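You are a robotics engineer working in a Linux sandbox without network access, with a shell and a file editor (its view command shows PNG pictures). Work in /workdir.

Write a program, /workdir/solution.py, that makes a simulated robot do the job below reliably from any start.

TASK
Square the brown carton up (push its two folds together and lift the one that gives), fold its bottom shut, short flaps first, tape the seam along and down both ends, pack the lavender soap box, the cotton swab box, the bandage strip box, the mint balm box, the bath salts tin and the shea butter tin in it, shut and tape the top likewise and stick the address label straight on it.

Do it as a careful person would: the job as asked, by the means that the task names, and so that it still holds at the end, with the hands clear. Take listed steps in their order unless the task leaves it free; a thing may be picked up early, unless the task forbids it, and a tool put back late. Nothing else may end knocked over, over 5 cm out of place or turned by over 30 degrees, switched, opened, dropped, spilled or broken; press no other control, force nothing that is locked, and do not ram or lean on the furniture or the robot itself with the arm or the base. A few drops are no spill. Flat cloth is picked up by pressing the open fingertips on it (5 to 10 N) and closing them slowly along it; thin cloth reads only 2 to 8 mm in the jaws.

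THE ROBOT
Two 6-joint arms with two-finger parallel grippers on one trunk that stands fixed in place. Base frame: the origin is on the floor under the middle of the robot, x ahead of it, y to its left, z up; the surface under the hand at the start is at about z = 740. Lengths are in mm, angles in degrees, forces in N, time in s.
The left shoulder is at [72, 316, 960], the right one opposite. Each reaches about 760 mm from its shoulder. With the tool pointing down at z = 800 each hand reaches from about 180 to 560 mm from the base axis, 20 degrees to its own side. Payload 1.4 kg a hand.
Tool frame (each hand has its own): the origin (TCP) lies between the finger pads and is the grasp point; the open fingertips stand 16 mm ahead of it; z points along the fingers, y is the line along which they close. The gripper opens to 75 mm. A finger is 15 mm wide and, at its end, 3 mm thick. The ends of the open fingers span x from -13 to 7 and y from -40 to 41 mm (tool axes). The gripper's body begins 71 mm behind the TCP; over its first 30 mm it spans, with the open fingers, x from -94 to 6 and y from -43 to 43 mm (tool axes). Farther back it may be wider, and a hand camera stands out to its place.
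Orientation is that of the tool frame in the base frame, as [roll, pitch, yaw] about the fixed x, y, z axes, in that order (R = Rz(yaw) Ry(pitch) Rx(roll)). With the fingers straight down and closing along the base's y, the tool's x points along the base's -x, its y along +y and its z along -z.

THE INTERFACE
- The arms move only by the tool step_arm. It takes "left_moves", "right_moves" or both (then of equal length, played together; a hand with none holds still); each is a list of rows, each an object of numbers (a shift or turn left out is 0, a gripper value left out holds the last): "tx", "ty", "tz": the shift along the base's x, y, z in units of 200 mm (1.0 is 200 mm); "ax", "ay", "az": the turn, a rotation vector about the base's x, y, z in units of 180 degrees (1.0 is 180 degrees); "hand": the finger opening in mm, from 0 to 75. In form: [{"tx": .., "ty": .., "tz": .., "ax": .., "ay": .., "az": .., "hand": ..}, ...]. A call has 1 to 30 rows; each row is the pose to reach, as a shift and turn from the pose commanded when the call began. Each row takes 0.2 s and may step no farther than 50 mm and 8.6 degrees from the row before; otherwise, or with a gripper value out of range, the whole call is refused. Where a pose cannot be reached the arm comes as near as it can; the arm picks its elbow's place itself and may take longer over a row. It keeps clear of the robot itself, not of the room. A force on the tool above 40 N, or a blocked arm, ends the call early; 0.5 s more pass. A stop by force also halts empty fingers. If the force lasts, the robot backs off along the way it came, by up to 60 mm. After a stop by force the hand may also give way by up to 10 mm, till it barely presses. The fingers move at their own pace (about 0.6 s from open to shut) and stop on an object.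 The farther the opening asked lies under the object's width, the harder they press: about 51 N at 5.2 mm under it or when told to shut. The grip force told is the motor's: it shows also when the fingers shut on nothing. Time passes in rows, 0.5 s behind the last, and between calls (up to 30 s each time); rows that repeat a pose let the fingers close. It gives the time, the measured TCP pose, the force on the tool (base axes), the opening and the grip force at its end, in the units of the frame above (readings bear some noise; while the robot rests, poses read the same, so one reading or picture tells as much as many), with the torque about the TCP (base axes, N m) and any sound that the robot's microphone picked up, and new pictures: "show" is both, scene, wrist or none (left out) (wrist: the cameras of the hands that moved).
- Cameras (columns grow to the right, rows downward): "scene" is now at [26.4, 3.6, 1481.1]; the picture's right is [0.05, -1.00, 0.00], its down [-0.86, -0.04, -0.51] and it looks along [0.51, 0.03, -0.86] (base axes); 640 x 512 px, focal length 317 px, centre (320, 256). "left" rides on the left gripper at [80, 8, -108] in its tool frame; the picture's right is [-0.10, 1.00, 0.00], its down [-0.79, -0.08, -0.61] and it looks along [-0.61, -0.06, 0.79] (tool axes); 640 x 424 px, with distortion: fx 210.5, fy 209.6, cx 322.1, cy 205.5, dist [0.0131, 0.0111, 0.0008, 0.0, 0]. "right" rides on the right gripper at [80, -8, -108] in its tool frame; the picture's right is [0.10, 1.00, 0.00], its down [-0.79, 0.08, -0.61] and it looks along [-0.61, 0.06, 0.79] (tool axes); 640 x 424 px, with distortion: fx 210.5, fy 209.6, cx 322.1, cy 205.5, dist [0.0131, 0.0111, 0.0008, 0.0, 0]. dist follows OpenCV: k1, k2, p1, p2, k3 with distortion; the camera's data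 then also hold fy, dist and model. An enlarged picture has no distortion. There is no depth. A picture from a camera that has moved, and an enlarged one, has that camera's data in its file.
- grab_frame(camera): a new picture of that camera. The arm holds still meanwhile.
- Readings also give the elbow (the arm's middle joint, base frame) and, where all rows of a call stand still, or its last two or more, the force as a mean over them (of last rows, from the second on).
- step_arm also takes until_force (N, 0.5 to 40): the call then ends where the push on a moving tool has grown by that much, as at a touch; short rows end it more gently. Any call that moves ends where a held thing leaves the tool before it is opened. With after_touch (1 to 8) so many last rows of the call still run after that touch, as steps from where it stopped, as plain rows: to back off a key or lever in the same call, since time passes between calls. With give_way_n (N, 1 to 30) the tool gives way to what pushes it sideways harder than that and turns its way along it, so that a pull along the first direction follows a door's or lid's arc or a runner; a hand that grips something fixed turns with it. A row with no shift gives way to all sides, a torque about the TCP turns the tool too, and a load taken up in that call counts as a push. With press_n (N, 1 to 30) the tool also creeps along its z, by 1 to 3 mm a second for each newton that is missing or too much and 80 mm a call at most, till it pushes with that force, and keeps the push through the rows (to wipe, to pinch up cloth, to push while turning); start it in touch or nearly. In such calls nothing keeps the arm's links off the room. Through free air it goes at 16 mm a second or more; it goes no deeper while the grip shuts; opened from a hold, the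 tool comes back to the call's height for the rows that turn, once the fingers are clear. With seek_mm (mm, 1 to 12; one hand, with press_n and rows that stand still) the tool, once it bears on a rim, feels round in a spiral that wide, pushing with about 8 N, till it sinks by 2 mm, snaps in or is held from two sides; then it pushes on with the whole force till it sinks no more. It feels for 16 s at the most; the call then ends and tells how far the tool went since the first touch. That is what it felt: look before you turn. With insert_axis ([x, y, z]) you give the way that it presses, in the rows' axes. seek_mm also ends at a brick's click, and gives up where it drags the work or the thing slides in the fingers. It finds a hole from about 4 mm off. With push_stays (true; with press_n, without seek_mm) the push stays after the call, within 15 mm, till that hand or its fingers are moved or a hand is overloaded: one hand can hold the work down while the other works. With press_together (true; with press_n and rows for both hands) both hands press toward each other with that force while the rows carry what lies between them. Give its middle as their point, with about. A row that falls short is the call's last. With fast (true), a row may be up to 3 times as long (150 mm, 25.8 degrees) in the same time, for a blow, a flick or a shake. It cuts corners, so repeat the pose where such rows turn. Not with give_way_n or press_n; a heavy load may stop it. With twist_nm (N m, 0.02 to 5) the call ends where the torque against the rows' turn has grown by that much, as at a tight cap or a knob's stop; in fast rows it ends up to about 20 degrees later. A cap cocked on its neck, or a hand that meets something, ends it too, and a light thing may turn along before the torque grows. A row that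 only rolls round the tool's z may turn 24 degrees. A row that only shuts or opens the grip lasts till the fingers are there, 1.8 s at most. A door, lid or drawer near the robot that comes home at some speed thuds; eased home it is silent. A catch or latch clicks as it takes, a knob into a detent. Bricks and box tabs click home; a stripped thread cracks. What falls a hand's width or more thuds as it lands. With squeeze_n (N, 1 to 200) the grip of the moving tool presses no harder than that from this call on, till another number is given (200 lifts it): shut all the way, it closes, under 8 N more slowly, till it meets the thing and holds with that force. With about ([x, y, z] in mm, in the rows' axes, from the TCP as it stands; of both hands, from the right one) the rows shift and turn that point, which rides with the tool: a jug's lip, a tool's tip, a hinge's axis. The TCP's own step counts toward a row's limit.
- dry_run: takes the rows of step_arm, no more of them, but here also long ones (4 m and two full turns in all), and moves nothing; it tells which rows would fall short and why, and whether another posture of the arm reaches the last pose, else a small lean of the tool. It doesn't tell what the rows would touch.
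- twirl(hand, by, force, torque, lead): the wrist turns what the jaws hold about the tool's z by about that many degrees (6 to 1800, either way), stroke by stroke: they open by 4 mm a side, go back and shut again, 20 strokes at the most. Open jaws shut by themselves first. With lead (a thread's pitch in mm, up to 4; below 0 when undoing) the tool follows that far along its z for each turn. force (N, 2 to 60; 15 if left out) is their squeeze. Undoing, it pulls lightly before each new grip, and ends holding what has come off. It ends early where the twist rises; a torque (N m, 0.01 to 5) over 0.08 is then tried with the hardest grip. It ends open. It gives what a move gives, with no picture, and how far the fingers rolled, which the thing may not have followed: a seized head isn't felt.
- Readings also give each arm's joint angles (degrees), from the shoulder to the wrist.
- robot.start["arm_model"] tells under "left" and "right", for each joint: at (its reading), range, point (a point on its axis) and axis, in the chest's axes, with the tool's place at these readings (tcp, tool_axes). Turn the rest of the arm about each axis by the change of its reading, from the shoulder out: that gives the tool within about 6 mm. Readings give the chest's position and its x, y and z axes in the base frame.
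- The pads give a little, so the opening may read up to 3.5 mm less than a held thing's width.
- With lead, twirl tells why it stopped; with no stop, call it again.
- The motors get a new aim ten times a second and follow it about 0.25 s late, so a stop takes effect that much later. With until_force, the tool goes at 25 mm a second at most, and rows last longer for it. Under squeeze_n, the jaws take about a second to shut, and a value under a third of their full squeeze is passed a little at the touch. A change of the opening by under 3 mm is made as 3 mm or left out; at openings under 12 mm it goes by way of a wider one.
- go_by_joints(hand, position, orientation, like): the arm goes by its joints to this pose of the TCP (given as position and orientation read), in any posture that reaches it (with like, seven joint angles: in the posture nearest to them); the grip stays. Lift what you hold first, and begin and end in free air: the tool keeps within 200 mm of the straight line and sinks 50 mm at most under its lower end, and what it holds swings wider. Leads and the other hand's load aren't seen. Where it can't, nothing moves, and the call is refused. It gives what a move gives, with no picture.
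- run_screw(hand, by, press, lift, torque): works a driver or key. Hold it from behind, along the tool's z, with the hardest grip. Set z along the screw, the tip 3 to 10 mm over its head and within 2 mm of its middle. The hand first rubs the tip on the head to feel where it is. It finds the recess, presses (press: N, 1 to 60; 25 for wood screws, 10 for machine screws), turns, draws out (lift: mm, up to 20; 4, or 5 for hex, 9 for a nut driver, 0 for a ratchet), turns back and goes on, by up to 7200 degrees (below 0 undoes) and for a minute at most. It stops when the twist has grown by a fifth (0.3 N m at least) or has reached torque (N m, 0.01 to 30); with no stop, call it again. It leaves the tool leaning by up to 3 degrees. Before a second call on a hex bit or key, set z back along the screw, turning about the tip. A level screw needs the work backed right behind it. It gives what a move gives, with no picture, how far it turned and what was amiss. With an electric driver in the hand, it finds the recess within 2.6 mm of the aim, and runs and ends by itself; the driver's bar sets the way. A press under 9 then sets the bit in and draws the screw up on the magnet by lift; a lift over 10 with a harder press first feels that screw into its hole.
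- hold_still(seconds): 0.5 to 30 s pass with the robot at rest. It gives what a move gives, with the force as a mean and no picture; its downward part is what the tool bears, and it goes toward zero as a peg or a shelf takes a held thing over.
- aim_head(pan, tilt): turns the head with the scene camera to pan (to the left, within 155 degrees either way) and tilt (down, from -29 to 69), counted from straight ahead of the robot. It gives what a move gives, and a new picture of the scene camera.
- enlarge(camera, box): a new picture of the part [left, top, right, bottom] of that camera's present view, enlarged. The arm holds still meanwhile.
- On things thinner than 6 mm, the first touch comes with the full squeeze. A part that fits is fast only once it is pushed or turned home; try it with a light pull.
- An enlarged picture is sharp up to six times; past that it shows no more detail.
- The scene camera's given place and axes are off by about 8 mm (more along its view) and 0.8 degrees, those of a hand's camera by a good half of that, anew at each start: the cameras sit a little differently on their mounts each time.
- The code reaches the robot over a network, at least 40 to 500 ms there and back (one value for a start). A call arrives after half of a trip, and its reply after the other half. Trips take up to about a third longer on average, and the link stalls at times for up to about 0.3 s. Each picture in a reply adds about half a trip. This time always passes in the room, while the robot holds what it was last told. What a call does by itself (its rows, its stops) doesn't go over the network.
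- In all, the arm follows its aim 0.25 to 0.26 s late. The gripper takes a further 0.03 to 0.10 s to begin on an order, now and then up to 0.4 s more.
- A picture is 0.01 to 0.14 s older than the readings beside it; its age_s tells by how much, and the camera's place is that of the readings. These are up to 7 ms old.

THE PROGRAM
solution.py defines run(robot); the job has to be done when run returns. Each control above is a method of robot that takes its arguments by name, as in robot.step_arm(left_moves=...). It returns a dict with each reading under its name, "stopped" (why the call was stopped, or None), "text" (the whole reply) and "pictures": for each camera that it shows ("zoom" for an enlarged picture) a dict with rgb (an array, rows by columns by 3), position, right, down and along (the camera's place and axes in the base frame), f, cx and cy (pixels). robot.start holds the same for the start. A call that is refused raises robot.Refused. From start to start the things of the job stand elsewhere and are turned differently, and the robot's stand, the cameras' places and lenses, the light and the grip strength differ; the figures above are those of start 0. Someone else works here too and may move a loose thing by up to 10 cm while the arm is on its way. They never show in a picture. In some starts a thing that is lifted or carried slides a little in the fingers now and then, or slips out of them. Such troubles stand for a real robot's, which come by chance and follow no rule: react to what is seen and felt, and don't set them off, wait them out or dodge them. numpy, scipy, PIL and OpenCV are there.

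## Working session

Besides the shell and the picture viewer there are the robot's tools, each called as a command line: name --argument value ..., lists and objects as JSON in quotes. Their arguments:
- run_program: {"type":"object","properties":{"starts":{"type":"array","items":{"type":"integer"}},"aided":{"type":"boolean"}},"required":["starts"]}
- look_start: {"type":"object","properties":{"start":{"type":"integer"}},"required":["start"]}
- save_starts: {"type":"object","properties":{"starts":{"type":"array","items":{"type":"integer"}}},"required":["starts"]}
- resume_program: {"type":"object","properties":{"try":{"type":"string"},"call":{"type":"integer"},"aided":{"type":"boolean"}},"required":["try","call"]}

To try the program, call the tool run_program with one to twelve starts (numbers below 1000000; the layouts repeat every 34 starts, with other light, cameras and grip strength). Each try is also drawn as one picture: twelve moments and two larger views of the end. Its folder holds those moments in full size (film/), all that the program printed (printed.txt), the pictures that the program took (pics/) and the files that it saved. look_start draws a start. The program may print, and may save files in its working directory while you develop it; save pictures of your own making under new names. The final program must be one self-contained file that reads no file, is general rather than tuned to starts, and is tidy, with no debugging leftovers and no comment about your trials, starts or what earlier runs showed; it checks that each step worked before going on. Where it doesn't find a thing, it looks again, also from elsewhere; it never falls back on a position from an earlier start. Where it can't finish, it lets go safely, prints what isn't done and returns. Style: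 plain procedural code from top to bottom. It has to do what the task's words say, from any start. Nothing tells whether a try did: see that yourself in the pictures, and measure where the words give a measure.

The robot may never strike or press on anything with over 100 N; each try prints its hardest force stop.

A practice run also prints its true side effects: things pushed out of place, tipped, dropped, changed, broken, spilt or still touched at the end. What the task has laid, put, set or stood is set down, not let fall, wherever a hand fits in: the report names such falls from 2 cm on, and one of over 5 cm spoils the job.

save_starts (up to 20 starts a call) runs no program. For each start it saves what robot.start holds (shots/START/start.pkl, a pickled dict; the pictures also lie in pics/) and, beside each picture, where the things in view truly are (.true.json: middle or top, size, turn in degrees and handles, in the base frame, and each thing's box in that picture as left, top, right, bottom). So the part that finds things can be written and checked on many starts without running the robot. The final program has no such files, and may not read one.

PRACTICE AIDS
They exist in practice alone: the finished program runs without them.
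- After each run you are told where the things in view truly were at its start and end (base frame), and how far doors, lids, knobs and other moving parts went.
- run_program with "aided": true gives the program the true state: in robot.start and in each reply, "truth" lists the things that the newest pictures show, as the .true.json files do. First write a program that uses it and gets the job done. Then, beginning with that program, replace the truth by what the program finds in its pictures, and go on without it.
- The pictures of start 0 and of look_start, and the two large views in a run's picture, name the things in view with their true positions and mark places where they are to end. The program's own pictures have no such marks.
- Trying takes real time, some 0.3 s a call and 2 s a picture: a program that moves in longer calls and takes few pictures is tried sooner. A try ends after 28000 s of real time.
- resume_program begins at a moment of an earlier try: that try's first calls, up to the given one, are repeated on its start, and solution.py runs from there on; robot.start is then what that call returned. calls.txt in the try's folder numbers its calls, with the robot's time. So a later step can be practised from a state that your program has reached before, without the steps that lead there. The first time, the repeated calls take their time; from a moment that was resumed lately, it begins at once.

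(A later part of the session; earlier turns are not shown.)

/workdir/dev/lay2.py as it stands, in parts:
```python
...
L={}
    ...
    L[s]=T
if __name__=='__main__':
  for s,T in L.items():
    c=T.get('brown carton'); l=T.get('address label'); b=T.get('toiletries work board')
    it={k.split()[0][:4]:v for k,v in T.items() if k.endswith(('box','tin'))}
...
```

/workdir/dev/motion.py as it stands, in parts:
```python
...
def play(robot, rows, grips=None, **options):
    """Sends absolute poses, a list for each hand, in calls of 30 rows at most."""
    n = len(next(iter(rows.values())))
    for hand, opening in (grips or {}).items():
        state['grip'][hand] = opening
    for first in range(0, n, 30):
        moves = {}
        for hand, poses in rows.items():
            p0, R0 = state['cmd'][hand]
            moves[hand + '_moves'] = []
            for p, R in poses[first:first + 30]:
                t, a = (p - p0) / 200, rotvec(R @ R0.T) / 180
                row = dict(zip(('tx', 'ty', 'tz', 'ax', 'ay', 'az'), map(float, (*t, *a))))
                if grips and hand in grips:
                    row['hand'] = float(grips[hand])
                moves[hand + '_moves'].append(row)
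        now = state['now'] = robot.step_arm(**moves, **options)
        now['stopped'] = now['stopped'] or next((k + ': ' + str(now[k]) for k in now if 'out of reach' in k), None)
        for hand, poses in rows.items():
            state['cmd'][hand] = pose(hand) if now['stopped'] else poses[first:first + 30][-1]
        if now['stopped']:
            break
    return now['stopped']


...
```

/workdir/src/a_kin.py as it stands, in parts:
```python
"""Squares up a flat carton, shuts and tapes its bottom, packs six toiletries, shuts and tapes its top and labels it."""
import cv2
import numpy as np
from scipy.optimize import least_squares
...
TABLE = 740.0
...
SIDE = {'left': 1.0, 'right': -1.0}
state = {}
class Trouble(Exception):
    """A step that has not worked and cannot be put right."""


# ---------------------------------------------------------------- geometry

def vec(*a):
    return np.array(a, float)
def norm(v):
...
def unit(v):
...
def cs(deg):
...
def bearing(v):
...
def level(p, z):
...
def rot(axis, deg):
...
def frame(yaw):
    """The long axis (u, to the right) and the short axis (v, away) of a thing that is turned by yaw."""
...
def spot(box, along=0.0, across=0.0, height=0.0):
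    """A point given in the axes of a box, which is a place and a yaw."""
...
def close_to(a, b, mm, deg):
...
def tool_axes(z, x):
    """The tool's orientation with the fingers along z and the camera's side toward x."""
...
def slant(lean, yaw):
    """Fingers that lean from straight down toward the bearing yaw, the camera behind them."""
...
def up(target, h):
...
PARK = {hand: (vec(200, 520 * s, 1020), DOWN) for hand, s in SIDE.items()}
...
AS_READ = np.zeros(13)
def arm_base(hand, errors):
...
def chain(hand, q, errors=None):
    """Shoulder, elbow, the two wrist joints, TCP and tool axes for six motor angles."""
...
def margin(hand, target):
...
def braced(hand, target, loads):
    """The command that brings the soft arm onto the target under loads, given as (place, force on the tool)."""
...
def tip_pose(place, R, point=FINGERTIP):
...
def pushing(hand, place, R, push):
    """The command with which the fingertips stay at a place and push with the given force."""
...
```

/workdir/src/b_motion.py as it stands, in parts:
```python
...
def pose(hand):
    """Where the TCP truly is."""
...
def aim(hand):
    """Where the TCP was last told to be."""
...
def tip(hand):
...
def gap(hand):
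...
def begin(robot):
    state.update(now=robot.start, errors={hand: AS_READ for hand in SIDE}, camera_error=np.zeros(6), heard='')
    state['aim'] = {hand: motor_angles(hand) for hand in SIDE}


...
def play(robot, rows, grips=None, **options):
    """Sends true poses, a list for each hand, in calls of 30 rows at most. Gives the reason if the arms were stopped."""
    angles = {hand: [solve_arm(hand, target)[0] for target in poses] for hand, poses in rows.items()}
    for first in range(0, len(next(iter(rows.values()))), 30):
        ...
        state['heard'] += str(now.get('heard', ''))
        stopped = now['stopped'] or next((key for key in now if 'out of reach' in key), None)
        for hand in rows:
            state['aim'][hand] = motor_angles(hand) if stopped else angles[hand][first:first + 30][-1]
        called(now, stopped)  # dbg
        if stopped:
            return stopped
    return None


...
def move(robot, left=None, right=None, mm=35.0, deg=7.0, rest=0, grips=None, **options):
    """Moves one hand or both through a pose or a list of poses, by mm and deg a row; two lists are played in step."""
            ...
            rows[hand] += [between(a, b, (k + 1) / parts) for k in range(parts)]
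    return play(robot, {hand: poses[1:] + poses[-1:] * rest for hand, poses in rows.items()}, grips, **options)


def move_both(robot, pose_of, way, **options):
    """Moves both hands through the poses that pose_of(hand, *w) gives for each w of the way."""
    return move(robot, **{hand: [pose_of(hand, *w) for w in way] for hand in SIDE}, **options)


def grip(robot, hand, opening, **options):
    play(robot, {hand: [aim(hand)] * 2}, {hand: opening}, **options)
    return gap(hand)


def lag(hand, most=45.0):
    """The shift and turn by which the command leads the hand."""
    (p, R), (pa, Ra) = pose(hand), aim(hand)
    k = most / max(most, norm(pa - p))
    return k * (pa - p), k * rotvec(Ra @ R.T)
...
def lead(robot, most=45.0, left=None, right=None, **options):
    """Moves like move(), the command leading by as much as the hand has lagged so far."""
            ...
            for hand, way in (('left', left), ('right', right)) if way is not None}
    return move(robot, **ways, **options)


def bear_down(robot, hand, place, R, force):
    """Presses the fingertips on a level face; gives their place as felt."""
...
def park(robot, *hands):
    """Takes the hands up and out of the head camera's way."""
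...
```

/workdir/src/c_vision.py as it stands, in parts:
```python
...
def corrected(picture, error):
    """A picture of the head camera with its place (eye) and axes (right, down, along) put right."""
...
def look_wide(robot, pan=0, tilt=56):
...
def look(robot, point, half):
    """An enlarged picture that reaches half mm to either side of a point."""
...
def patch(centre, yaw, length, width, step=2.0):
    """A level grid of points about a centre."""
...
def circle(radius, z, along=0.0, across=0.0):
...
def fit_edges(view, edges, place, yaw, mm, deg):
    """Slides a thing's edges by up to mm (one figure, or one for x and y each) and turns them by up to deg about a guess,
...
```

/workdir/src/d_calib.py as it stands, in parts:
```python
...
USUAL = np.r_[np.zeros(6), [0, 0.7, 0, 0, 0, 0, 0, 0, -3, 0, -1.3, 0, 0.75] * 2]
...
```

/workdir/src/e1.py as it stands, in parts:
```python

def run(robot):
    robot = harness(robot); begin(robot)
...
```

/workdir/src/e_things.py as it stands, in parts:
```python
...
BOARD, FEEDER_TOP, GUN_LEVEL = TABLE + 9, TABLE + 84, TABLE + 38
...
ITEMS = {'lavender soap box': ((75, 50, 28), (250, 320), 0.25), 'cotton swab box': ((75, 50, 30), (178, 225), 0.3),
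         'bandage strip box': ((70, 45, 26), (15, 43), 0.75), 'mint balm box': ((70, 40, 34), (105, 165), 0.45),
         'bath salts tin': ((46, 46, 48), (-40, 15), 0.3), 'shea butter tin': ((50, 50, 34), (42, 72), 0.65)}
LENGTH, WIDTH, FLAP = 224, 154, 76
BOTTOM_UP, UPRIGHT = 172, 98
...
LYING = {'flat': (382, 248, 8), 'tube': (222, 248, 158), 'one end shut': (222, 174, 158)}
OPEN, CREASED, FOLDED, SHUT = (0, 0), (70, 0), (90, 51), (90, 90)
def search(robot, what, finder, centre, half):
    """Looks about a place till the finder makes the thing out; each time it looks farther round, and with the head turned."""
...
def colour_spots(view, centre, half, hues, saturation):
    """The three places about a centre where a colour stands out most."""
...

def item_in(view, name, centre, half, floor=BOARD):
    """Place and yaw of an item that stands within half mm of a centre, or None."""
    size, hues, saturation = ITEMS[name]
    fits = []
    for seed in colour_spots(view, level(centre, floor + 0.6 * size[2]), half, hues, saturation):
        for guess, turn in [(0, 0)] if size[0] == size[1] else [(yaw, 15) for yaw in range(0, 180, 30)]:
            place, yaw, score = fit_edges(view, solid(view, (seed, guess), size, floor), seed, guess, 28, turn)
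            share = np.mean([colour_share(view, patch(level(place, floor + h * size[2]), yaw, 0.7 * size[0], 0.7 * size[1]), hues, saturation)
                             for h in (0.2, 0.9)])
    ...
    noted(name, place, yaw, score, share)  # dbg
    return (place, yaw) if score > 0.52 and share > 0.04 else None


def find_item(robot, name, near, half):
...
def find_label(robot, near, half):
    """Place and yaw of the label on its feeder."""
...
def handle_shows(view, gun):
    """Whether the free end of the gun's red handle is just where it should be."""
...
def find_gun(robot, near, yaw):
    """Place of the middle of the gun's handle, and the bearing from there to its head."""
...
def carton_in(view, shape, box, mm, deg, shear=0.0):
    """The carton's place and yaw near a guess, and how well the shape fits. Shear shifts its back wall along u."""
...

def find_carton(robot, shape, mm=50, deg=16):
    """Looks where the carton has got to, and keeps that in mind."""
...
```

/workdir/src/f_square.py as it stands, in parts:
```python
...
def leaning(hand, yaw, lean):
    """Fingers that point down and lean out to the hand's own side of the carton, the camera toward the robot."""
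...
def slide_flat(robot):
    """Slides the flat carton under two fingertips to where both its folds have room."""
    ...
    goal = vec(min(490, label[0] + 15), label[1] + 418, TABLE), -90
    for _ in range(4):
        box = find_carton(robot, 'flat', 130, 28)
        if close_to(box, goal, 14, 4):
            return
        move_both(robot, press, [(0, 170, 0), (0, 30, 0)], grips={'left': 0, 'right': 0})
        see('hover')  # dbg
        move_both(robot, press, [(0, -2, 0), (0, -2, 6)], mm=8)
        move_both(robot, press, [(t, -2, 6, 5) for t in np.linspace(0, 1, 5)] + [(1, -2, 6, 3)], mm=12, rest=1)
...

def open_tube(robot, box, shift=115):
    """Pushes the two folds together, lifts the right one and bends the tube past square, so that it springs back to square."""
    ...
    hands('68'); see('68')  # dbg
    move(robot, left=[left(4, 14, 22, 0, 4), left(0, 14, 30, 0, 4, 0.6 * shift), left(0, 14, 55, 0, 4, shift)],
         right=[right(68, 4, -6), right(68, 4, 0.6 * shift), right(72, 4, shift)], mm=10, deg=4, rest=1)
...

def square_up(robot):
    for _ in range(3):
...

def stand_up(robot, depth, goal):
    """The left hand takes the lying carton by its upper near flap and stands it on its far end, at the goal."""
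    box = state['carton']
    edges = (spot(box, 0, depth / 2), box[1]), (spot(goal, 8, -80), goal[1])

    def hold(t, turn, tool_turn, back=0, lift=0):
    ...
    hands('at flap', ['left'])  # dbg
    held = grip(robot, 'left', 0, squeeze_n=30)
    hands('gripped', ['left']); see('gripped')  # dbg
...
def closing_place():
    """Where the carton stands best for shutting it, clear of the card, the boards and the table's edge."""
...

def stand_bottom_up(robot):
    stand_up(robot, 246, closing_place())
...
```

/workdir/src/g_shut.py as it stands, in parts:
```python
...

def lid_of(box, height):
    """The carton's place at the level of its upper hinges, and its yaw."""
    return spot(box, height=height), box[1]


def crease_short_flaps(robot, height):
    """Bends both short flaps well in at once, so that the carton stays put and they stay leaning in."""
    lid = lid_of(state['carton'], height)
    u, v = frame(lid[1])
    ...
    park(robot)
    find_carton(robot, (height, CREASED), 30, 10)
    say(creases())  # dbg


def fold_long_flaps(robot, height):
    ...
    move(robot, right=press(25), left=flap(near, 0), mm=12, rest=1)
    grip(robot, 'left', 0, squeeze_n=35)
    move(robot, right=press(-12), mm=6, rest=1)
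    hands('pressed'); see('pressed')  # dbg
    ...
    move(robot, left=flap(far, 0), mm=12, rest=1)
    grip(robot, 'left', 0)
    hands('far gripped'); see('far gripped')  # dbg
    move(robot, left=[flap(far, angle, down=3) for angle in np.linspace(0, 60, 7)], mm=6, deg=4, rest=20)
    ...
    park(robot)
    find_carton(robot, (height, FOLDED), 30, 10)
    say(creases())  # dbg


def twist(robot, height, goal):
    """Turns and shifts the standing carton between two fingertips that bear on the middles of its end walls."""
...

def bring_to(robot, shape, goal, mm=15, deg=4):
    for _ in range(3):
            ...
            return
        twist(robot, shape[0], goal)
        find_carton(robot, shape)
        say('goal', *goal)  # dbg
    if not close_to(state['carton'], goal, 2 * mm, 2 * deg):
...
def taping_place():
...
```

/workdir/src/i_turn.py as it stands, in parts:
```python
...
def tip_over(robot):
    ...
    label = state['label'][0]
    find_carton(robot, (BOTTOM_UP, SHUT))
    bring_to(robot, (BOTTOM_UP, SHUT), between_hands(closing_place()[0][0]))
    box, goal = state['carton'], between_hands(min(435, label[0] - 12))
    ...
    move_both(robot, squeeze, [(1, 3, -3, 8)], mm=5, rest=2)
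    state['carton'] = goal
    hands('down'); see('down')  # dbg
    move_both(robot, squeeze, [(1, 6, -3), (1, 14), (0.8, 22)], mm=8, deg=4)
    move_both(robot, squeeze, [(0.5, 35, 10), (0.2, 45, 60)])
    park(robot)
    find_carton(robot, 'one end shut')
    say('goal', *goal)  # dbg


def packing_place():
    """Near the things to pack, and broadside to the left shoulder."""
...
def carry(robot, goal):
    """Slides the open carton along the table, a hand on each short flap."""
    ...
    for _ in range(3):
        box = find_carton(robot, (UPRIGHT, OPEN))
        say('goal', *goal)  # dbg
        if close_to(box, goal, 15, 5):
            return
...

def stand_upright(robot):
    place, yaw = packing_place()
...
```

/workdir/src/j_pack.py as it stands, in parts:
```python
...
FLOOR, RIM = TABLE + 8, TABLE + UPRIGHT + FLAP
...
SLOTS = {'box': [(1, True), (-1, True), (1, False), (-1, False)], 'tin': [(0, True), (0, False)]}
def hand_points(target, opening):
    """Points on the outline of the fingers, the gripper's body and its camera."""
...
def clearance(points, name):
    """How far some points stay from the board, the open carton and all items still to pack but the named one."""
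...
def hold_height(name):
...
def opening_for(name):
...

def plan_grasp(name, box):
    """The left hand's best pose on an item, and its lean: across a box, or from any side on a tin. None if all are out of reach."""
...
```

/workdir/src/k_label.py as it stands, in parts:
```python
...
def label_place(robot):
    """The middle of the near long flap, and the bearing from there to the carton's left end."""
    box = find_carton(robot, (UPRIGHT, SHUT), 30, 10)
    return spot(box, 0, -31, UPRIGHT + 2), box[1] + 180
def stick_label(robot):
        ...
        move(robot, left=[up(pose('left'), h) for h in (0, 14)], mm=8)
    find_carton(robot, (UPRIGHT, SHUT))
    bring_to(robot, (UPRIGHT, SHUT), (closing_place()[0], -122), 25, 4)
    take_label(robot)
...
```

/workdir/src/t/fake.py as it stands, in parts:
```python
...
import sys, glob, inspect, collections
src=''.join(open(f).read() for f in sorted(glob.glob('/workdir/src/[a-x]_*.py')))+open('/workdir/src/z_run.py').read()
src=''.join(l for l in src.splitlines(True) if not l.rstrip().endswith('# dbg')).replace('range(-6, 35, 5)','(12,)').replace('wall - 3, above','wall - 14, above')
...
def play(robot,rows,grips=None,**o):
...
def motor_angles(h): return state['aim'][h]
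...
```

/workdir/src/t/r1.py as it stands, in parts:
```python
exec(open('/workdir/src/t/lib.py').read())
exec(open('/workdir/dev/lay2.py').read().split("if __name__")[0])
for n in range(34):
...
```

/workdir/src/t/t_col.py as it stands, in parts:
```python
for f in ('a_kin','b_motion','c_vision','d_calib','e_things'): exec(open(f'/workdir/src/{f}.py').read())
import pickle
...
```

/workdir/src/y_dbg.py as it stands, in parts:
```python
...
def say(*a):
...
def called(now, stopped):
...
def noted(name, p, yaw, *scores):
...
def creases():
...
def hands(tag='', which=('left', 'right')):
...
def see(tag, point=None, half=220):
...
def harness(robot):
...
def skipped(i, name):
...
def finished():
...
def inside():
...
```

```bash
cd /workdir; cp -r src src_079
python3 - <<'E'
import re
def sub(f, a, b, n=1):
    s=open(f'/workdir/src/{f}.py').read(); assert s.count(a)>=1, (f,a); assert n==0 or s.count(a)==n, (f,a,s.count(a))
    open(f'/workdir/src/{f}.py','w').write(s.replace(a,b))
sub('a_kin','''    """A step that has not worked and cannot be put right."""
''','''    """A step that has not worked and cannot be put right."""


class Mishap(Trouble):
    """Something has slipped, moved or got in the way, and the step may be tried again."""
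''')
sub('b_motion','''    state.update(now=robot.start, errors={hand: AS_READ for hand in SIDE}, camera_error=np.zeros(6), heard='')
''','''    state.update(now=robot.start, errors={hand: AS_READ for hand in SIDE}, camera_error=np.zeros(6), heard='', doubted=(Z, 0))
''')
sub('b_motion','''in calls of 30 rows at most. Gives the reason if the arms were stopped."""''','''in calls of 30 rows at most."""''')
sub('b_motion','''        stopped = now['stopped'] or next((key for key in now if 'out of reach' in key), None)
        for hand in rows:
            state['aim'][hand] = motor_angles(hand) if stopped else angles[hand][first:first + 30][-1]
        called(now, stopped)  # dbg
        if stopped:
            return stopped
    return None
''','''        cut_short = now['stopped'] or next((key for key in now if 'out of reach' in key), None)
        for hand in rows:
            state['aim'][hand] = motor_angles(hand) if cut_short else angles[hand][first:first + 30][-1]
        called(now, cut_short)  # dbg
        if now['stopped']:
            raise Mishap(now['stopped'])
        if cut_short:
            return
''')
sub('b_motion','    return play(robot, {hand: poses[1:]','    play(robot, {hand: poses[1:]')
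sub('b_motion','    return move(robot, **{hand: [pose_of','    move(robot, **{hand: [pose_of')
sub('b_motion','    return move(robot, **ways','    move(robot, **ways')
sub('b_motion','''    play(robot, {hand: [aim(hand)] * 2}, {hand: opening}, **options)
    return gap(hand)
''','''    play(robot, {hand: [aim(hand)] * 2}, {hand: opening}, **options)


def pinch_flap(robot, squeeze):
    grip(robot, 'left', 0, squeeze_n=squeeze)
    if not 1 < gap('left') < 9:
        raise Mishap('the fingers have missed the flap')
''')
# things
sub('e_things','''def item_in(view, name, centre, half, floor=BOARD):
    """Place and yaw of an item that stands within half mm of a centre, or None."""
    size, hues, saturation = ITEMS[name]
    fits = []
    for seed in colour_spots(view, level(centre, floor + 0.6 * size[2]), half, hues, saturation):''','''def item_in(view, name, centre, half, least=0.52):
    """Place and yaw of an item that stands within half mm of a centre, or None."""
    size, hues, saturation = ITEMS[name]
    fits = []
    for seed in colour_spots(view, level(centre, BOARD + 0.6 * size[2]), half, hues, saturation):''')
sub('e_things','size, floor), seed, guess, 28, turn)','size, BOARD), seed, guess, 28, turn)')
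sub('e_things','patch(level(place, floor + h * size[2])','patch(level(place, BOARD + h * size[2])')
sub('e_things','if score > 0.52 and share > 0.04','if score > least and share > 0.04')
s=open('/workdir/src/e_things.py').read()
s=s[:s.index('def find_carton')]+'''def find_carton(robot, *shapes, mm=50, deg=16):
    """Looks where the carton has got to and which of some shapes it has, and keeps both in mind.
    A shut carton has only edges that the other shapes have too, so it has to fit better than they do."""
    def finder(view, more):
        fits = [(*carton_in(view, shape, state['carton'], mm + more / 2, deg + more / 5, shear), shape)
                for shape in shapes for shear in ((0,) if shape in LYING else (0, 8))]
        box, score, shape = max(fits, key=lambda fit: fit[1] - 0.06 * (fit[2][1] == SHUT))
        noted(shape, *box, score, *[f[1] for f in fits if f[2] != shape])  # dbg
        return (box, shape) if score > (0.39 if shape == 'flat' or shape[1] == SHUT else 0.44) else None
    shapes = shapes or (state['shape'],)
    height = max(LYING[shape][2] if shape in LYING else shape[0] + FLAP for shape in shapes)
    state['carton'], state['shape'] = search(robot, 'the carton', finder, spot(state['carton'], height=height / 2), 220 + mm)
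    return state['carton']


def tape_shows(robot):
    """Whether both edges of the tape show all along the seam and down the left end."""
    box, top = state['carton'], TABLE + state['shape'][0] + 2
    view = look(robot, level(box[0], top - 40), 200)
    stretches = [((along - 20, top), (along + 20, top)) for along in range(-88, 89, 44)] + [((-112, top - 14), (-112, top - 44))]
    scores = [fit_edges(view, [[(along, across, z) for along, z in ends] for across in (-24, 24)], *box, 5, 0)[2] for ends in stretches]
    say('  tape', 100 * np.array(scores))  # dbg
    return min(scores) > 0.35


def doubt(box, what):
    """A thing is not to be seen where it was. Unless it was found there again after the last such doubt, it has been moved."""
    if not close_to(box, state['doubted'], 4, 5):
        state['doubted'] = box
        raise Mishap(f'{what} has been moved')


'''
open('/workdir/src/e_things.py','w').write(s)
# squaring
sub('f_square','''    for _ in range(4):
        box = find_carton(robot, 'flat', 130, 28)
        if close_to(box, goal, 14, 4):
            return
''','''    for _ in range(4):
        box = state['carton']
        if close_to(box, goal, 14, 4):
            return
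''')
sub('f_square','''        see('hover')  # dbg
''','')
sub('f_square','''        state['carton'] = goal
    raise Trouble('the flat carton does not slide')
''','''        state['carton'] = goal
        find_carton(robot, mm=130, deg=28)
    raise Trouble('the flat carton does not slide')
''')
s=open('/workdir/src/f_square.py').read()
a,b=s.index('def open_tube'),s.index("    move(robot, left=[left(4, 14, 22, 0, 4)")
s=s[:a]+'''def open_tube(robot):
    """Pushes the two folds together, lifts the right one and bends the tube past square, so that it springs back to square."""
    def left(off, height, lean, down=0, push=0, slide=0):
        return pushing('left', spot(box, slide - 191 - off, 0, height), leaning('left', box[1], lean), push * u - down * Z)

    def right(angle, push, slide=0, off=0, down=0):
        along = 35 + slide + off + 154 * cs(angle)[0] + np.interp(angle, [0, 90, 135], [2, 5, 24])
        height = 154 * cs(angle)[1] + np.interp(angle, [0, 40, 90, 135], [low, -8, -18, -16])
        way = -rot(v, -angle * np.interp(angle, [90, 135], [0.2, 0.45])) @ u
        return pushing('right', spot(box, along, 0, height), leaning('right', box[1], np.interp(angle, [10, 60], [6, 20])), push * way - down * Z)

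    def expect_span(length, what):
        say('  span', norm(tip('left') - tip('right')), length)  # dbg
        if abs(norm(tip('left') - tip('right')) - length) > 16:
            move(robot, left=left(6, 0, 22), right=right(3, 2), mm=8)
            raise Mishap(what)
    slide_flat(robot)
    box, low, shift = state['carton'], -3, 115
    u, v = frame(box[1])
    move(robot, left=[left(6, h, 22) for h in (120, 20)], right=[up(right(0, 0, off=12), h) for h in (125, 25)], grips={'left': 0, 'right': 0})
    move(robot, left=[left(6, 0, 22), left(6, -2, 22, 6)], right=[right(0, 0, off=12, down=f) for f in (0, 6)], mm=6, rest=1)
    low = np.clip(tip('right')[2] - TABLE + 1, -6, 4)
    hands('down'); say(low)  # dbg
    move(robot, right=[up(right(0, 0, off=12), 1), right(0, 3, -8)], mm=6)
    move(robot, left=left(6, -1, 22, 5, 23), right=right(0, 24, -8, down=2), mm=6, rest=1)
    hands('squeezed')  # dbg
    expect_span(375, 'the fingertips have missed the folds')
    move(robot, right=right(9, 24, -8), mm=3, rest=1)
    hands('9')  # dbg
    for stages in ((20, 19), (35, 11), (50, 7)), ((68, 5),):
        move(robot, left=[left(6, -1, 22, 5, f) for _, f in stages], right=[right(a, f, -8) for a, f in stages], mm=7, rest=1)
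        hands(stages[-1][0])  # dbg
        expect_span(norm(vec(222, 0) + 154 * vec(*cs(stages[-1][0]))) + 2, 'the carton tilts but does not open')
    see('68')  # dbg
'''+s[b:]
a,b=s.index('def square_up'),s.index('def stand_up')
s=s[:a]+s[b:]
s=s[:s.index('def stand_bottom_up')]
s=s.replace("held = grip(robot, 'left', 0, squeeze_n=30)","pinch_flap(robot, 30)").replace('''def stand_up(robot, depth, goal):''','def stand_up(robot, goal):').replace('''    box = state['carton']
    edges = ''','''    box, depth = state['carton'], min(LYING[state['shape']][1], 246)
    edges = ''')
open('/workdir/src/f_square.py','w').write(s)
# shutting
sub('g_shut','''def lid_of(box, height):
    """The carton's place at the level of its upper hinges, and its yaw."""
    return spot(box, height=height), box[1]
''','''def lid_of(above=0):
    """The standing carton's place at the level of its upper hinges, and its yaw."""
    return spot(state['carton'], height=state['shape'][0] + above), state['carton'][1]
''')
sub('g_shut','(robot, height):','(robot):',2)
sub('g_shut',"lid_of(state['carton'], height)",'lid_of()',2)
sub('g_shut','''    find_carton(robot, (height, CREASED), 30, 10)
    say(creases())  # dbg
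''','')
sub('g_shut','''    find_carton(robot, (height, FOLDED), 30, 10)
    say(creases())  # dbg
''','')
sub('g_shut',"    grip(robot, 'left', 0, squeeze_n=35)\n","    pinch_flap(robot, 35)\n")
sub('g_shut',"    grip(robot, 'left', 0)\n","    pinch_flap(robot, 35)\n")
sub('g_shut','def twist(robot, height, goal):','def twist(robot, goal):')
sub('g_shut','''    box = state['carton']

    def touch''','''    box, height = state['carton'], state['shape'][0]

    def touch''')
sub('g_shut','def bring_to(robot, shape, goal,','def bring_to(robot, goal,')
sub('g_shut','''        twist(robot, shape[0], goal)
        find_carton(robot, shape)
''','''        twist(robot, goal)
        find_carton(robot)
''')
# turning
sub('i_turn','''    find_carton(robot, (BOTTOM_UP, SHUT))
    bring_to(robot, (BOTTOM_UP, SHUT), between''','''    bring_to(robot, between''')
sub('i_turn','''    find_carton(robot, 'one end shut')
    say('goal', *goal)  # dbg
''','')
s=open('/workdir/src/i_turn.py').read()
s=s[:s.index('def stand_upright')]
s=s.replace('''        box = find_carton(robot, (UPRIGHT, OPEN))
        say('goal', *goal)  # dbg
''','''        box = state['carton']
''').replace('''        state['carton'] = goal
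    if not close_to(find_carton(robot, (UPRIGHT, OPEN)), goal, 30, 10):''','''        state['carton'] = goal
        find_carton(robot)
        say('goal', *goal)  # dbg
    if not close_to(state['carton'], goal, 30, 10):''')
open('/workdir/src/i_turn.py','w').write(s)
E
cat > src/h_tape.py <<'E'
# ---------------------------------------------------------------- taping

# In the gun's axes: x from the handle to the head, z upward as it lies.
ROLLER, GUN_MIDDLE, GUN_WEIGHT = vec(235, -34, 0), vec(108, 16, 0), 4.2
HUB = np.array([edge for radius in (36, 52) for edge in circle(radius, 28, 77, -27)[3:9]])[..., [0, 2, 1]]


def gun_hold(origin, G, flipped, weight=GUN_WEIGHT, force=np.zeros(3)):
    """The command for the right hand on the gun's handle, under the gun's weight and a force on its roller.
    Flipped: with the hand's camera toward the gun's head, which is how it can tape."""
    target = origin + G @ vec(52 if flipped else 25, 0, -4), G @ tool_axes(-Z, X if flipped else -X)
    return braced('right', target, [(origin + G @ GUN_MIDDLE, -weight * Z), (origin + G @ ROLLER, force)])


def over_gun(gun, flipped, height, weight=0):
    return gun_hold(gun[0] + height * Z, rot(Z, gun[1]), flipped, weight)


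def holds_gun():
    return 'flipped' in state and 16 < gap('right') < 28


def hub_place(robot):
    """Where the right hand's camera sees the tape roll, in the plane of the finger pads."""
    picture = robot.grab_frame(camera='right')['pictures']['right']
    p, R = chain('right', motor_angles('right'), AS_READ)[4:]
    pads = R @ np.column_stack([X, -Z, Y])
    view = {**picture, 'eye': (picture['position'] - p) @ pads, 'axes': pads.T @ corrected(picture, np.zeros(6))['axes']}
    fit = max((fit_edges(view, HUB + side * Z, vec(0, -12), 0, vec(24, 32), 0) for side in (-4, 0, 4)), key=lambda fit: fit[2])
    say('  hub', fit[0][:2], fit[2])  # dbg
    return fit[0]


def check_gun(robot):
    if not holds_gun() or state['flipped'] and norm(hub_place(robot) - state['hub']) > 14:
        raise Mishap('the tape gun has slid in the fingers')


def take_gun(robot, flipped):
    gun = state['gun']
    move(robot, right=[over_gun(gun, flipped, 130), over_gun(gun, flipped, 55)], grips={'right': 56}, rest=1)
    if not handle_shows(look(robot, gun[0], 120), gun):
        doubt(gun, 'the tape gun')
    move(robot, right=over_gun(gun, flipped, 0), mm=12, rest=1)
    grip(robot, 'right', 0, squeeze_n=200)
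    state['flipped'] = flipped
    if not holds_gun():
        raise Mishap('the fingers have missed the handle')
    state.setdefault('gun home', gun)
    if flipped:
        state['hub'] = hub_place(robot)
    move(robot, right=[over_gun(gun, flipped, height, GUN_WEIGHT) for height in (3, 45)], mm=12, rest=1)
    check_gun(robot)


def lay_gun(robot):
    """Brings the gun over its place and lowers it in steps till the board bears it, for it may hang low in the fingers."""
    gun, flipped = state['gun'], state['flipped']
    if pose('right')[0][2] > gun[0][2] + 60:
        move(robot, right=over_gun(gun, flipped, 190 if flipped else 110, GUN_WEIGHT), mm=22, deg=5.5)
    for height in range(46, 3, -7):
        move(robot, right=over_gun(gun, flipped, height, GUN_WEIGHT), mm=16, rest=1)
        say('   lay', height, pose('right')[0][2] - gun[0][2] + 4 - height)  # dbg
        if pose('right')[0][2] > gun[0][2] + height + 4:
            break
    else:
        move(robot, right=over_gun(gun, flipped, 0), mm=8, rest=2)
    del state['flipped']
    grip(robot, 'right', 56)
    move(robot, right=over_gun(gun, flipped, 80), mm=20)
    park(robot, 'right')


def turning_place():
    """Where the gun can lie crosswise on its board, so that the hand can take it the other way round."""
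    label, yaw = state['label']
    return level(label + rot(Z, yaw) @ vec(-142, 143, 0), GUN_LEVEL), yaw - 90


def shift_gun(robot, place, mm, deg):
    """Looks for the gun and lays it on a place, unless it lies that near to it."""
    for _ in range(3):
        state['gun'] = find_gun(robot, *state['gun'])
        if close_to(state['gun'], place, mm, deg):
            return
        take_gun(robot, False)
        move(robot, right=over_gun(state['gun'], False, 110, GUN_WEIGHT), mm=15)
        state['gun'] = place
        lay_gun(robot)
    raise Trouble('the tape gun does not stay where it is laid')


def hold_flaps(robot, top):
    """The left hand's open fingertips press both long flaps shut, near their left end."""
    place, R = spot(top, -74), slant(30, top[1])
    move(robot, left=[tip_pose(place + h * Z, R) for h in (130, 60)], grips={'left': 58})
    move(robot, left=[pushing('left', place + h * Z, R, -f * Z) for h, f in ((35, 0), (20, 6), (5, 12))], mm=7)
    felt = bear_down(robot, 'left', place, R, 16)
    hands('holding', ['left']); see('holding')  # dbg
    if felt[2] > place[2] + 12:
        raise Mishap('the flaps do not close')


def tape_seam(robot):
    """Rolls the tape up the right end, along the seam and down the left end, and tips the gun onto its blade.
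    The roller feels for each face; the left hand holds the carton all the while."""
    top = lid_of(2)
    u, v = frame(top[1])
    axes, trim = np.column_stack([u, v, Z]), np.zeros(3)

    def roller():
        p, R = pose('right')
        return (p + R @ tool_axes(-Z, X).T @ (ROLLER - vec(52, 0, -4)) - top[0]) @ axes

    def command(along, above, lean, force_u=0, force_z=0):
        G = rot(v, -lean) @ np.column_stack([-Z, u, -v])
        return gun_hold(top[0] + axes @ (vec(along, 0, above) + trim) - G @ ROLLER, G, True, force=force_u * u + force_z * Z)

    def roll(*way, free=(0, 1, 0), mm=8):
        move(robot, right=[command(*w) for w in way], mm=mm, deg=3, rest=1)
        trim[:] = np.clip(trim + 0.7 * vec(*free) * (vec(way[-1][0], 0, way[-1][1]) - roller()), -15, 15)
        say('   roller', way[-1], roller(), trim)  # dbg
        return roller()

    def up_right_end():
        state['heard'] = ''
        roll((150, -56, 0), mm=15, free=(1, 1, 1))
        roll((140, -56, 0), free=(1, 1, 1))
        wall = roll((122, -56, 0, 4))[0]
        wall = roll((wall, -56, 0, 7))[0]
        if abs(wall - 120) > 16:
            raise Mishap('the roller has missed the end of the carton')
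        roll((wall, -15, 0, 7, -2))
        if 'rip' not in state['heard']:
            raise Mishap('the tape has not caught')
        for above in range(-6, 35, 5):
            along, _, face = roll((wall - 3, above, 0, 2.5, -2))
            if along < wall - 9:
                break
        along, _, face = roll((along, face - 3, 0, 2, 8))
        face = roll((along - 6, face, 0, 2, 9))[2]
        if abs(face - 9) > 16:
            raise Mishap('the roller has missed the top of the carton')
        return wall, face

    def along_seam(wall, face):
        roll((wall - 70, face, 0, 2, 9), free=(1, 1, 0))
        roll((wall - 114, face, 5, 2, 9), free=(1, 1, 0))
        move(robot, left=[up(pose('left'), h) for h in (0, 25)], mm=12)
        move(robot, left=[tip_pose(spot(top, -90, 60, 35), slant(45, -65)), tip_pose(aside + 12 * Z, R)], grips={'left': 0}, mm=20)
        move(robot, left=tip_pose(aside - 2 * Z, R), mm=6)
        aside[:] = bear_down(robot, 'left', aside, R, 20)
        hands('aside'); see('aside', top[0], 180)  # dbg
        face = roll((-30, face, 20, 2, 9), (-60, face, 40, 2, 9), free=(1, 1, 0))[2]
        return wall / 2 - 186, roll((-85, face, 54, 2, 9), free=(1, 1, 0))[2]

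    def down_left_end(end, face):
        roll((end + 26, face, 54, 2, 8), free=(1, 1, 0))
        for along in end + vec(20, 15, 10, 5, 0):
            if roll((along, face, 54, 1, 6))[2] < face - 8:
                break
        roll((end, face - 14, 54, 0, 2), (end - 2, face - 24, 54, 0, 1), free=(0, 1, 1))
        move(robot, left=pushing('left', aside, R, -20 * Z - 4 * u), mm=6)
        end = roll((end, face - 24, 54, -4, 1), free=(0, 1, 1))[0]
        roll((end, face - 24, 54, -7, 1))
        roll((end, face - 40, 54, -7, 2), (end, face - 70, 52, -7, 2))
        state['heard'] = ''
        for lean in (44, 37, 30, 23):
            roll((end, face - 70, lean, -5, 0))
            if 'snap' in state['heard']:
                break
    aside, R = spot(top, -40, 63), slant(55, -82)
    move(robot, right=over_gun(state['gun'], True, 190, GUN_WEIGHT), mm=15, rest=2)
    hold_flaps(robot, top)
    move(robot, right=[command(180, 90, 0), command(180, 20, 0)], mm=20, deg=5, rest=1)
    try:
        check_gun(robot)
        down_left_end(*along_seam(*up_right_end()))
    finally:
        along, _, above = roller()
        clear, lean = np.clip(along + 50 * np.sign(along) * (above < 0), -180, 180), 35 * (along < -40)
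        move(robot, right=command(clear, above + 10, lean), mm=8)
        move(robot, right=[command(clear, 50, lean), command(max(clear, -60), 70, 5)], mm=20, deg=5)
        move(robot, left=[up(pose('left'), h) for h in (0, 25)], mm=10)
        move(robot, left=[(pose('left')[0] + 90 * Z + 80 * Y, pose('left')[1]), PARK['left']])


def tape_once(robot):
    bring_to(robot, taping_place())
    shift_gun(robot, turning_place(), 30, 20)
    take_gun(robot, True)
    tape_seam(robot)
    lay_gun(robot)


E
python3 - <<'E'
s=open('/workdir/src/j_pack.py').read()
s=s[:s.index('def plan_grasp')]+'''def room_for(name, target):
    """How far the left hand stays from its joints' limits, and its open fingers from all else, as it comes down on an item."""
    room = min(margin('left', up(target, h)) for h in (0, 60))
    return room, min(clearance(hand_points(up(target, h), opening_for(name)), name) for h in (0, 20, 40, 60)) if room > 2 else 0


def plan_grasp(name, box, leans, back, spare=0):
    """The left hand's best pose on an item, back mm short of its middle, and its lean: across a box, or from any side on a tin.
    None if all are out of reach."""
    best = -np.inf, None
    for yaw in np.arange(0, 360, 20) if name.endswith('tin') else (box[1], box[1] + 180):
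        for lean in leans:
            for tilt in (0, -6, 6, -12, 12):
                place = spot((level(box[0], BOARD), yaw), -back, 0, hold_height(name) + abs(tilt) / 3 + max(0, lean - 50) / 1.5)
                target = place, rot(frame(yaw)[0], tilt) @ slant(lean, yaw)
                room, free = room_for(name, target)
                merit = min(room, 12) / 2 + min(free, 8) - abs(tilt) - abs(lean - leans[0]) / 2
                if room > 2 + spare and free > 2.5 + spare and merit > best[0]:
                    best = merit, (target, lean)
    return best[1]


def packing_grasp(name, box, spare=0):
    """A grasp with which the hand also fits into the carton."""
    return plan_grasp(name, box, *(((0, -7, 7, 14), 0) if name.endswith('tin') else ((35, 28, 42, 50), 10)), spare)


def outline(name, place, yaw):
    return patch(level(place, BOARD + 20), yaw, *ITEMS[name][0][:2], 5).reshape(-1, 3)


def holds_item():
    return 'taken from' in state and abs(gap('left') - ITEMS[state['item']][0][1]) < 9


def take_item(robot, name, target, height):
    """Grips an item, after a last look whether it is still there, and lifts it to a height."""
    box, above, state['item'] = state['items'][name], (level(target[0], height), target[1]), name
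    move(robot, left=[(level(target[0], RIM + 70), target[1]), up(target, 60)], grips={'left': opening_for(name)}, rest=1)
    seen = item_in(look(robot, level(box[0], BOARD + 20), 110), name, box[0], 30, 0.42)
    if seen is None or norm(seen[0] - box[0]) > 5:
        doubt(box, 'the ' + name)
    lead(robot, left=target, mm=12, rest=1)
    grip(robot, 'left', 0, squeeze_n=12)
    hands('gripped', ['left'])  # dbg
    state['taken from'] = target
    for goal, mm in (up(target, 60), 12), (above, 25):
        if not holds_item():
            raise Mishap(f'the {name} is not in the fingers')
        move(robot, left=goal, mm=mm, rest=1)


def set_down(robot, way):
    """Carries an item to the start of a way and down it, lets go and comes back up."""
    move(robot, left=way[0], mm=25, deg=6, rest=1)
    try:
        lead(robot, 8, left=way[1:], mm=10, deg=4, rest=1)
    except Mishap as mishap:
        print(f'The {state["item"]} has come down early: {mishap}.')
    hands('down', ['left']); see('down', pose('left')[0], half=180)  # dbg
    del state['taken from']
    grip(robot, 'left', ITEMS[state['item']][0][1] + 10)
    start = up(pose('left'), 22)
    move(robot, left=[start] + [target for target in way[::-1] if target[0][2] > start[0][2]], mm=14, deg=5)
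    park(robot, 'left')


def way_in(name, slot, lean):
    """The left hand's poses from above the open carton down to a slot, its heel and its camera passing the rim one by one."""
    (end, far), (length, width, _) = slot, ITEMS[name][0]
    box, low = state['carton'], FLOOR + hold_height(name) + 6
    yaw = box[1] + (180 if end < 0 else 0)

    def at(along, across, z, tilt):
        R = rot(frame(box[1])[0], tilt) @ slant(np.clip(lean, 35, 40) if end else np.clip(lean, -3, 3), yaw)
        return level(spot(box, (end or 1) * along, across), z), R
    across, tilt = (70 - width / 2, 20) if far else (-18, 2)
    if end:
        last = 95 - length / 2
        inner = 46 if (0, far) in state['slots']['tin'] else last
        way = [(38, 0, RIM + 60, 0), (38, 0, RIM + 18, 0), (57, 0, RIM - 14, 0), (57, 0, RIM - 40, 0), (inner, 0.15 * across, RIM - 75, 0.2 * tilt),
               (inner, 0.85 * across, low + 38, 0.8 * tilt), (max(inner, 50), across, low + 14, tilt), (last, across, low + tilt / 5, tilt)]
    else:
        way = [(-6, 0, RIM + 65, 0), (-6, 0, RIM - 60, 0), (2, 0.25 * across, RIM - 84, 0.3 * tilt),
               (2, 0.9 * across, low + 42, 0.9 * tilt), (-3, across, low + 20, tilt), (-4, across, low + tilt / 5, tilt)]
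    return [at(*w) for w in way]


def put_in(robot, name):
    """Packs an item. False if the hand cannot take it in a way that also fits into the carton."""
    grasp, slots = packing_grasp(name, state['items'][name]), state['slots'][name[-3:]]
    if grasp is None:
        return False
    say('packing', name, grasp[1], bearing(-grasp[0][1][:, 0]))  # dbg
    way = way_in(name, slots[0], grasp[1])
    take_item(robot, name, grasp[0], way[0][0][2])
    set_down(robot, way)
    del state['items'][name], slots[0]
    return True


def lift_near(robot, name):
    """Lifts an item to a free place where it can be taken for packing. False if there is no such way."""
    box = state['items'][name]
    grasp = plan_grasp(name, box, (0, 15, 30, 42, 50, 56), 6 if name.endswith('tin') else 20)
    for turn in (0, 30, -30, 60, -60) if grasp else ():
        for place in state['places']:
            there = place + rot(Z, turn) @ (grasp[0][0] - box[0]), rot(Z, turn) @ grasp[0][1]
            if (clearance(outline(name, place, box[1] + turn), name) > 10 and min(room_for(name, there)) > 4
                    and packing_grasp(name, (place, box[1] + turn), 3)):
                say('lifting', name, grasp[1], place, turn)  # dbg
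                take_item(robot, name, grasp[0], there[0][2] + 80)
                set_down(robot, [up(there, h) for h in (80, 30, 2)])
                state['items'][name] = place, box[1] + turn
                return True
    return False


def draw_near(robot, name):
    """A fingertip on its top draws a box to a free place where it can be taken. False if there is no such way."""
    box, (length, width, height) = state['items'][name], ITEMS[name][0]
    outward = unit(level(box[0] - arm_base('left', AS_READ)[0], 0))
    near_edge = 1 / np.max(np.abs(outward @ rot(Z, box[1]))[:2] / vec(length / 2, width / 2))
    for place in sorted(state['places'], key=lambda place: norm(place - box[0])) if name.endswith('box') else ():
        way = np.linspace(level(box[0], BOARD + height), level(place, BOARD + height), 6)
        if (norm(place - box[0]) < 25 or clearance(np.vstack([outline(name, p, box[1]) for p in way]), name) < 5
                or not packing_grasp(name, (place, box[1]), 3)):
            continue
        for lean, back, roll in product((15, 22, 28, 33), (-6, 0, near_edge - 20), (0, 60, -60, 90, -90, 113, -113)):
            R, path = slant(lean, bearing(outward)) @ rot(Z, roll), way - back * outward
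            poses = [tip_pose(p, R) for p in (path[0] + 30 * Z, *path)]
            if all(margin('left', p) > 2.5 and clearance(hand_points(p, 0), name) > 5 for p in poses):
                say('drawing', name, lean, back, roll, place)  # dbg
                state['item'] = name
                move(robot, left=[up(poses[0], 150), poses[0]], grips={'left': 0})
                move(robot, left=[poses[1], pushing('left', path[0], R, -4 * Z)], mm=7, rest=1)
                move(robot, left=[pushing('left', p, R, 2 * unit(place - box[0]) - 4 * Z) for p in path], mm=8, rest=1)
                hands('drawn', ['left'])  # dbg
                move(robot, left=[up(pose('left'), h) for h in (0, 50)], mm=12)
                park(robot, 'left')
                return True
    return False


def pack_next(robot):
    """Packs an item or brings one into reach; the boxes go first, as far as they can."""
    for kind, way in product(SLOTS, (put_in, lift_near, draw_near)):
        if any(way(robot, name) for name in list(state['items']) if name.endswith(kind)):
            return
    raise Trouble('the hand does not reach the ' + ', the '.join(state['items']))


'''
open('/workdir/src/j_pack.py','w').write(s)
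s=open('/workdir/src/a_kin.py').read()
s=s.replace('import cv2\n','from itertools import product\n\nimport cv2\n')
open('/workdir/src/a_kin.py','w').write(s)
s=open('/workdir/src/k_label.py').read()
s=s.replace("find_carton(robot, (UPRIGHT, SHUT), 30, 10)","find_carton(robot, mm=30, deg=10)").replace('''    find_carton(robot, (UPRIGHT, SHUT))
    bring_to(robot, (UPRIGHT, SHUT), (closing''','''    find_carton(robot, (UPRIGHT, SHUT))
    bring_to(robot, (closing''')
open('/workdir/src/k_label.py','w').write(s)
E
cat > src/z_run.py <<'E'
# ---------------------------------------------------------------- the job

def let_go(robot):
    """Puts back what a hand still carries, opens the fingers a little and parks both hands."""
    for _ in range(3):
        try:
            if holds_item():
                set_down(robot, [up(state['taken from'], h) for h in (RIM + 30 - BOARD, 60, 2)])
            for hand in ('left',) if holds_gun() else SIDE:
                p, R = pose(hand)
                move(robot, **{hand: (p, R)}, mm=12, rest=3, grips={hand: gap(hand) + 12})
                move(robot, **{hand: (p - 30 * R[:, 2], R)}, mm=12)
            park(robot, *('left',) if holds_gun() else SIDE)
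            if holds_gun():
                lay_gun(robot)
            break
        except (Mishap, robot.Refused) as mishap:
            print(f'While letting go: {mishap}.')
    for key in ('flipped', 'taken from'):
        state.pop(key, None)


def attempt(robot, action, *details):
    """Whether an action has gone through without a mishap; after one, the hands are clear again."""
    try:
        action(robot, *details)
        return True
    except Mishap as mishap:
        print(f'Mishap: {mishap}.')
        say('MISHAP', mishap)  # dbg
        let_go(robot)
        return False


def reshape(robot, shape, action, *details):
    """Repeats an action on the carton till it shows the new shape."""
    for _ in range(4):
        before = state['shape']
        smooth = attempt(robot, action, *details)
        find_carton(robot, before, shape, mm=50 if smooth else 120, deg=16 if smooth else 32)
        say(creases())  # dbg
        if state['shape'] == shape:
            return
    raise Trouble('the carton does not take its shape')


def survey(robot):
    look_wide(robot)
    label = find_label(robot, vec(500, -410), 140)
    state['label'] = label = find_label(robot, label[0], 20)
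    state['gun'] = find_gun(robot, label[0] + vec(-120, 109, 0), 0)
    state['carton'] = level(label[0] + vec(-20, 400, 0), TABLE), -90
    find_carton(robot, 'flat', mm=130, deg=28)


def square_up(robot):
    reshape(robot, 'tube', open_tube)


def stand_bottom_up(robot):
    reshape(robot, (BOTTOM_UP, OPEN), stand_up, closing_place())
    bring_to(robot, closing_place(), 25, 8)


def fold_shut(robot):
    height = state['shape'][0]
    reshape(robot, (height, CREASED), crease_short_flaps)
    reshape(robot, (height, FOLDED), fold_long_flaps)


def tape(robot):
    height = state['shape'][0]
    for _ in range(6):
        attempt(robot, tape_once)
        find_carton(robot, (height, FOLDED), (height, SHUT))
        if state['shape'] == (height, SHUT) and tape_shows(robot):
            return
    raise Trouble('the tape does not hold')


def turn_upright(robot):
    place, yaw = packing_place()
    reshape(robot, 'one end shut', tip_over)
    reshape(robot, (UPRIGHT, OPEN), stand_up, (place, max(yaw, -120)))
    carry(robot, packing_place())


def pack(robot):
    near, shoulder = state['label'][0] + vec(10, 805, 0), arm_base('left', AS_READ)[0]
    items = state['items'] = {name: find_item(robot, name, near, 220) for name in ITEMS}
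    among = [a[0] + t * (b[0] - a[0]) for a, b in combinations(items.values(), 2) for t in (1 / 3, 2 / 3)]
    state['places'] = sorted([place for place, _ in items.values()] + among, key=lambda place: norm(place - shoulder))
    state['slots'] = {kind: list(slots) for kind, slots in SLOTS.items()}
    for _ in range(24):
        attempt(robot, pack_next)
        find_carton(robot, mm=30, deg=10)
        inside()  # dbg
        if not items:
            return
        if state['item'] in items:
            items[state['item']] = find_item(robot, state['item'], items[state['item']][0], 150)
    raise Trouble('the ' + ', the '.join(items) + ' could not be packed')


def put_gun_back(robot):
    if not any(attempt(robot, shift_gun, state['gun home'], 20, 12) for _ in range(4)):
        raise Trouble('the tape gun does not stay in the hand')


def label(robot):
    if not any(attempt(robot, stick_label) for _ in range(3)):
        raise Trouble('the label does not stay in the hand')


JOB = (('calibrating', calibrate), ('finding the things', survey), ('squaring the carton up', square_up),
       ('standing it bottom up', stand_bottom_up), ('folding the bottom shut', fold_shut), ('taping the bottom', tape),
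       ('turning it upright', turn_upright), ('packing', pack), ('bringing it back', lambda robot: carry(robot, closing_place())),
       ('folding the top shut', fold_shut), ('taping the top', tape), ('putting the tape gun back', put_gun_back),
       ('sticking the label on', label))


def run(robot):
    robot = harness(robot)  # dbg
    begin(robot)
    for number, (name, step) in enumerate(JOB):
        if skipped(number, name): continue  # dbg
        try:
            step(robot)
        except (Trouble, robot.Refused) as trouble:
            let_go(robot)
            print(f'Stopped at {name}: {trouble}. Not done: {", ".join(name for name, _ in JOB[number:])}.')
            say('STOPPED', trouble)  # dbg
            break
    else: skipped(len(JOB), 'end')  # dbg
    finished()  # dbg
E
sed -i 's/from itertools import product/from itertools import combinations, product/' src/a_kin.py
sed -i 's/^def label(robot)/def label_carton(robot)/; s/(.sticking the label on., label))/('"'"'sticking the label on'"'"', label_carton))/' src/z_run.py; mv src/e1.py src/t/e1_old.py; src/mk.py final; src/mk.py
```

```text
(no output)
```

```bash
cd /workdir; cat > src/t/p1.py <<'E'
"""offline packing plan: p1.py layouts nrandom"""
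import sys, glob, time
src=''.join(open(f).read() for f in sorted(glob.glob('/workdir/src/[a-x]_*.py')))+open('/workdir/src/z_run.py').read()
src=''.join(l.replace('# dbg','') if 'say(' in l and ("'lifting" in l or "'drawing" in l or "'packing" in l) else l for l in src.splitlines(True))
exec(''.join(l for l in src.splitlines(True) if not l.rstrip().endswith('# dbg')))
exec(open('/workdir/dev/lay2.py').read().split("if __name__")[0])
W={}
def say(k,name,*a):
    if k=='packing': W['o'].append(name[:4]+('' if a[0] in (0,35) else str(a[0])))
    if k=='lifting': W['o'].append(f'LIFT-{name[:4]}({a[0]},{a[2]})'); W['items'][name]=(a[1],W['items'][name][1]+a[2])
    if k=='drawing': W['o'].append(f'DRAW-{name[:4]}({a[0]},{a[1]:.0f},{a[2]},{norm(a[3]-W["items"][name][0]):.0f})'); W['items'][name]=(a[3],W['items'][name][1])
move=lead=grip=park=look=find_carton=let_go=lambda *a,**k:None
def item_in(v,name,c,*a):
    if W.get('move') and W['move'][0]==name: W['items'][name]=W.pop('move')[1]; W['o'].append('MOVED-'+name[:4]); return None
    return c,0
gap=lambda h:ITEMS[state['item']][0][1]
pose=lambda h:PARK[h]
find_item=lambda r,name,*a:W['items'][name]
print_=print; print=lambda *a:None
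rng=np.random.default_rng(1)
for n in (range(34) if sys.argv[1]=='all' else map(int,sys.argv[1].split(','))):
  for k in range(max(1,int(sys.argv[2]))):
    T=L[n]; l=T['address label']; lab=vec(*l['centre']),l['yaw']+90
    state.clear(); state.update(errors={h:USUAL[6:19] for h in SIDE},label=lab,doubted=(Z,0)); state['carton']=packing_place()
    W.clear(); W.update(o=[],items={k:(level(T[k]['centre'],0),T[k]['yaw']) for k in ITEMS})
    if int(sys.argv[2]):
        B=T['toiletries work board']; state['items']=dict(W['items'])
        while True:
            name=list(ITEMS)[rng.integers(6)]; p=W['items'][name][0]+rng.uniform(40,100)*frame(rng.uniform(0,360))[0]
            d=np.abs((p-level(B['centre'],0))@rot(Z,B['yaw']))
            if d[0]<B['size'][0]/2-15 and d[1]<B['size'][1]/2-15 and clearance(outline(name,p,W['items'][name][1]),name)>-1 : break
        W['move']=name,(p,W['items'][name][1])
    t=time.time()
    try: pack(None)
    except Trouble as e: W['o'].append('TROUBLE '+str(e)+str([(norm(b[0][:2]-vec(60,300)).__round__()) for b in state['items'].values()]))
    if any(o[:4].isupper() and o[:4]!='MOVE' for o in W['o']) or len(sys.argv)>3: print_(n,*W['o'],f'{time.time()-t:.0f}s',flush=True)
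E
time python3 src/t/p1.py all 0
```

```text
1 bath DRAW-band(15,-6,113,53) band DRAW-lave(33,0,113,138) lave DRAW-mint(15,-6,-113,123) mint DRAW-cott(33,0,-113,177) cott shea 2s
9 lave cott band mint50 LIFT-bath(50,0) bath LIFT-shea(56,0) shea 1s
16 lave cott band mint LIFT-bath(42,0) bath LIFT-shea(42,0) shea 1s
21 lave band LIFT-cott(0,0) cott LIFT-mint(0,0) mint bath shea 1s
26 cott mint band50 LIFT-lave(56,0) lave shea-7 LIFT-bath(42,0) bath-7 1s
33 lave cott band mint shea LIFT-bath(42,0) bath 1s
real	0m19.739s
user	0m19.490s
sys	0m0.083s
```

```bash
cd /workdir; time python3 src/t/p1.py all 6 > /tmp/p1.txt; grep -c . /tmp/p1.txt; grep TROUBLE /tmp/p1.txt | cut -c1-220; src/mk.py quiet
```

```text
0Traceback (most recent call last):
  File "/workdir/src/t/p1.py", line 27, in <module>
    B=T['toiletries work board']; state['items']=dict(W['items'])
      ~^^^^^^^^^^^^^^^^^^^^^^^^^
KeyError: 'toiletries work board'

real	0m0.606s
user	0m0.598s
sys	0m0.107s
```

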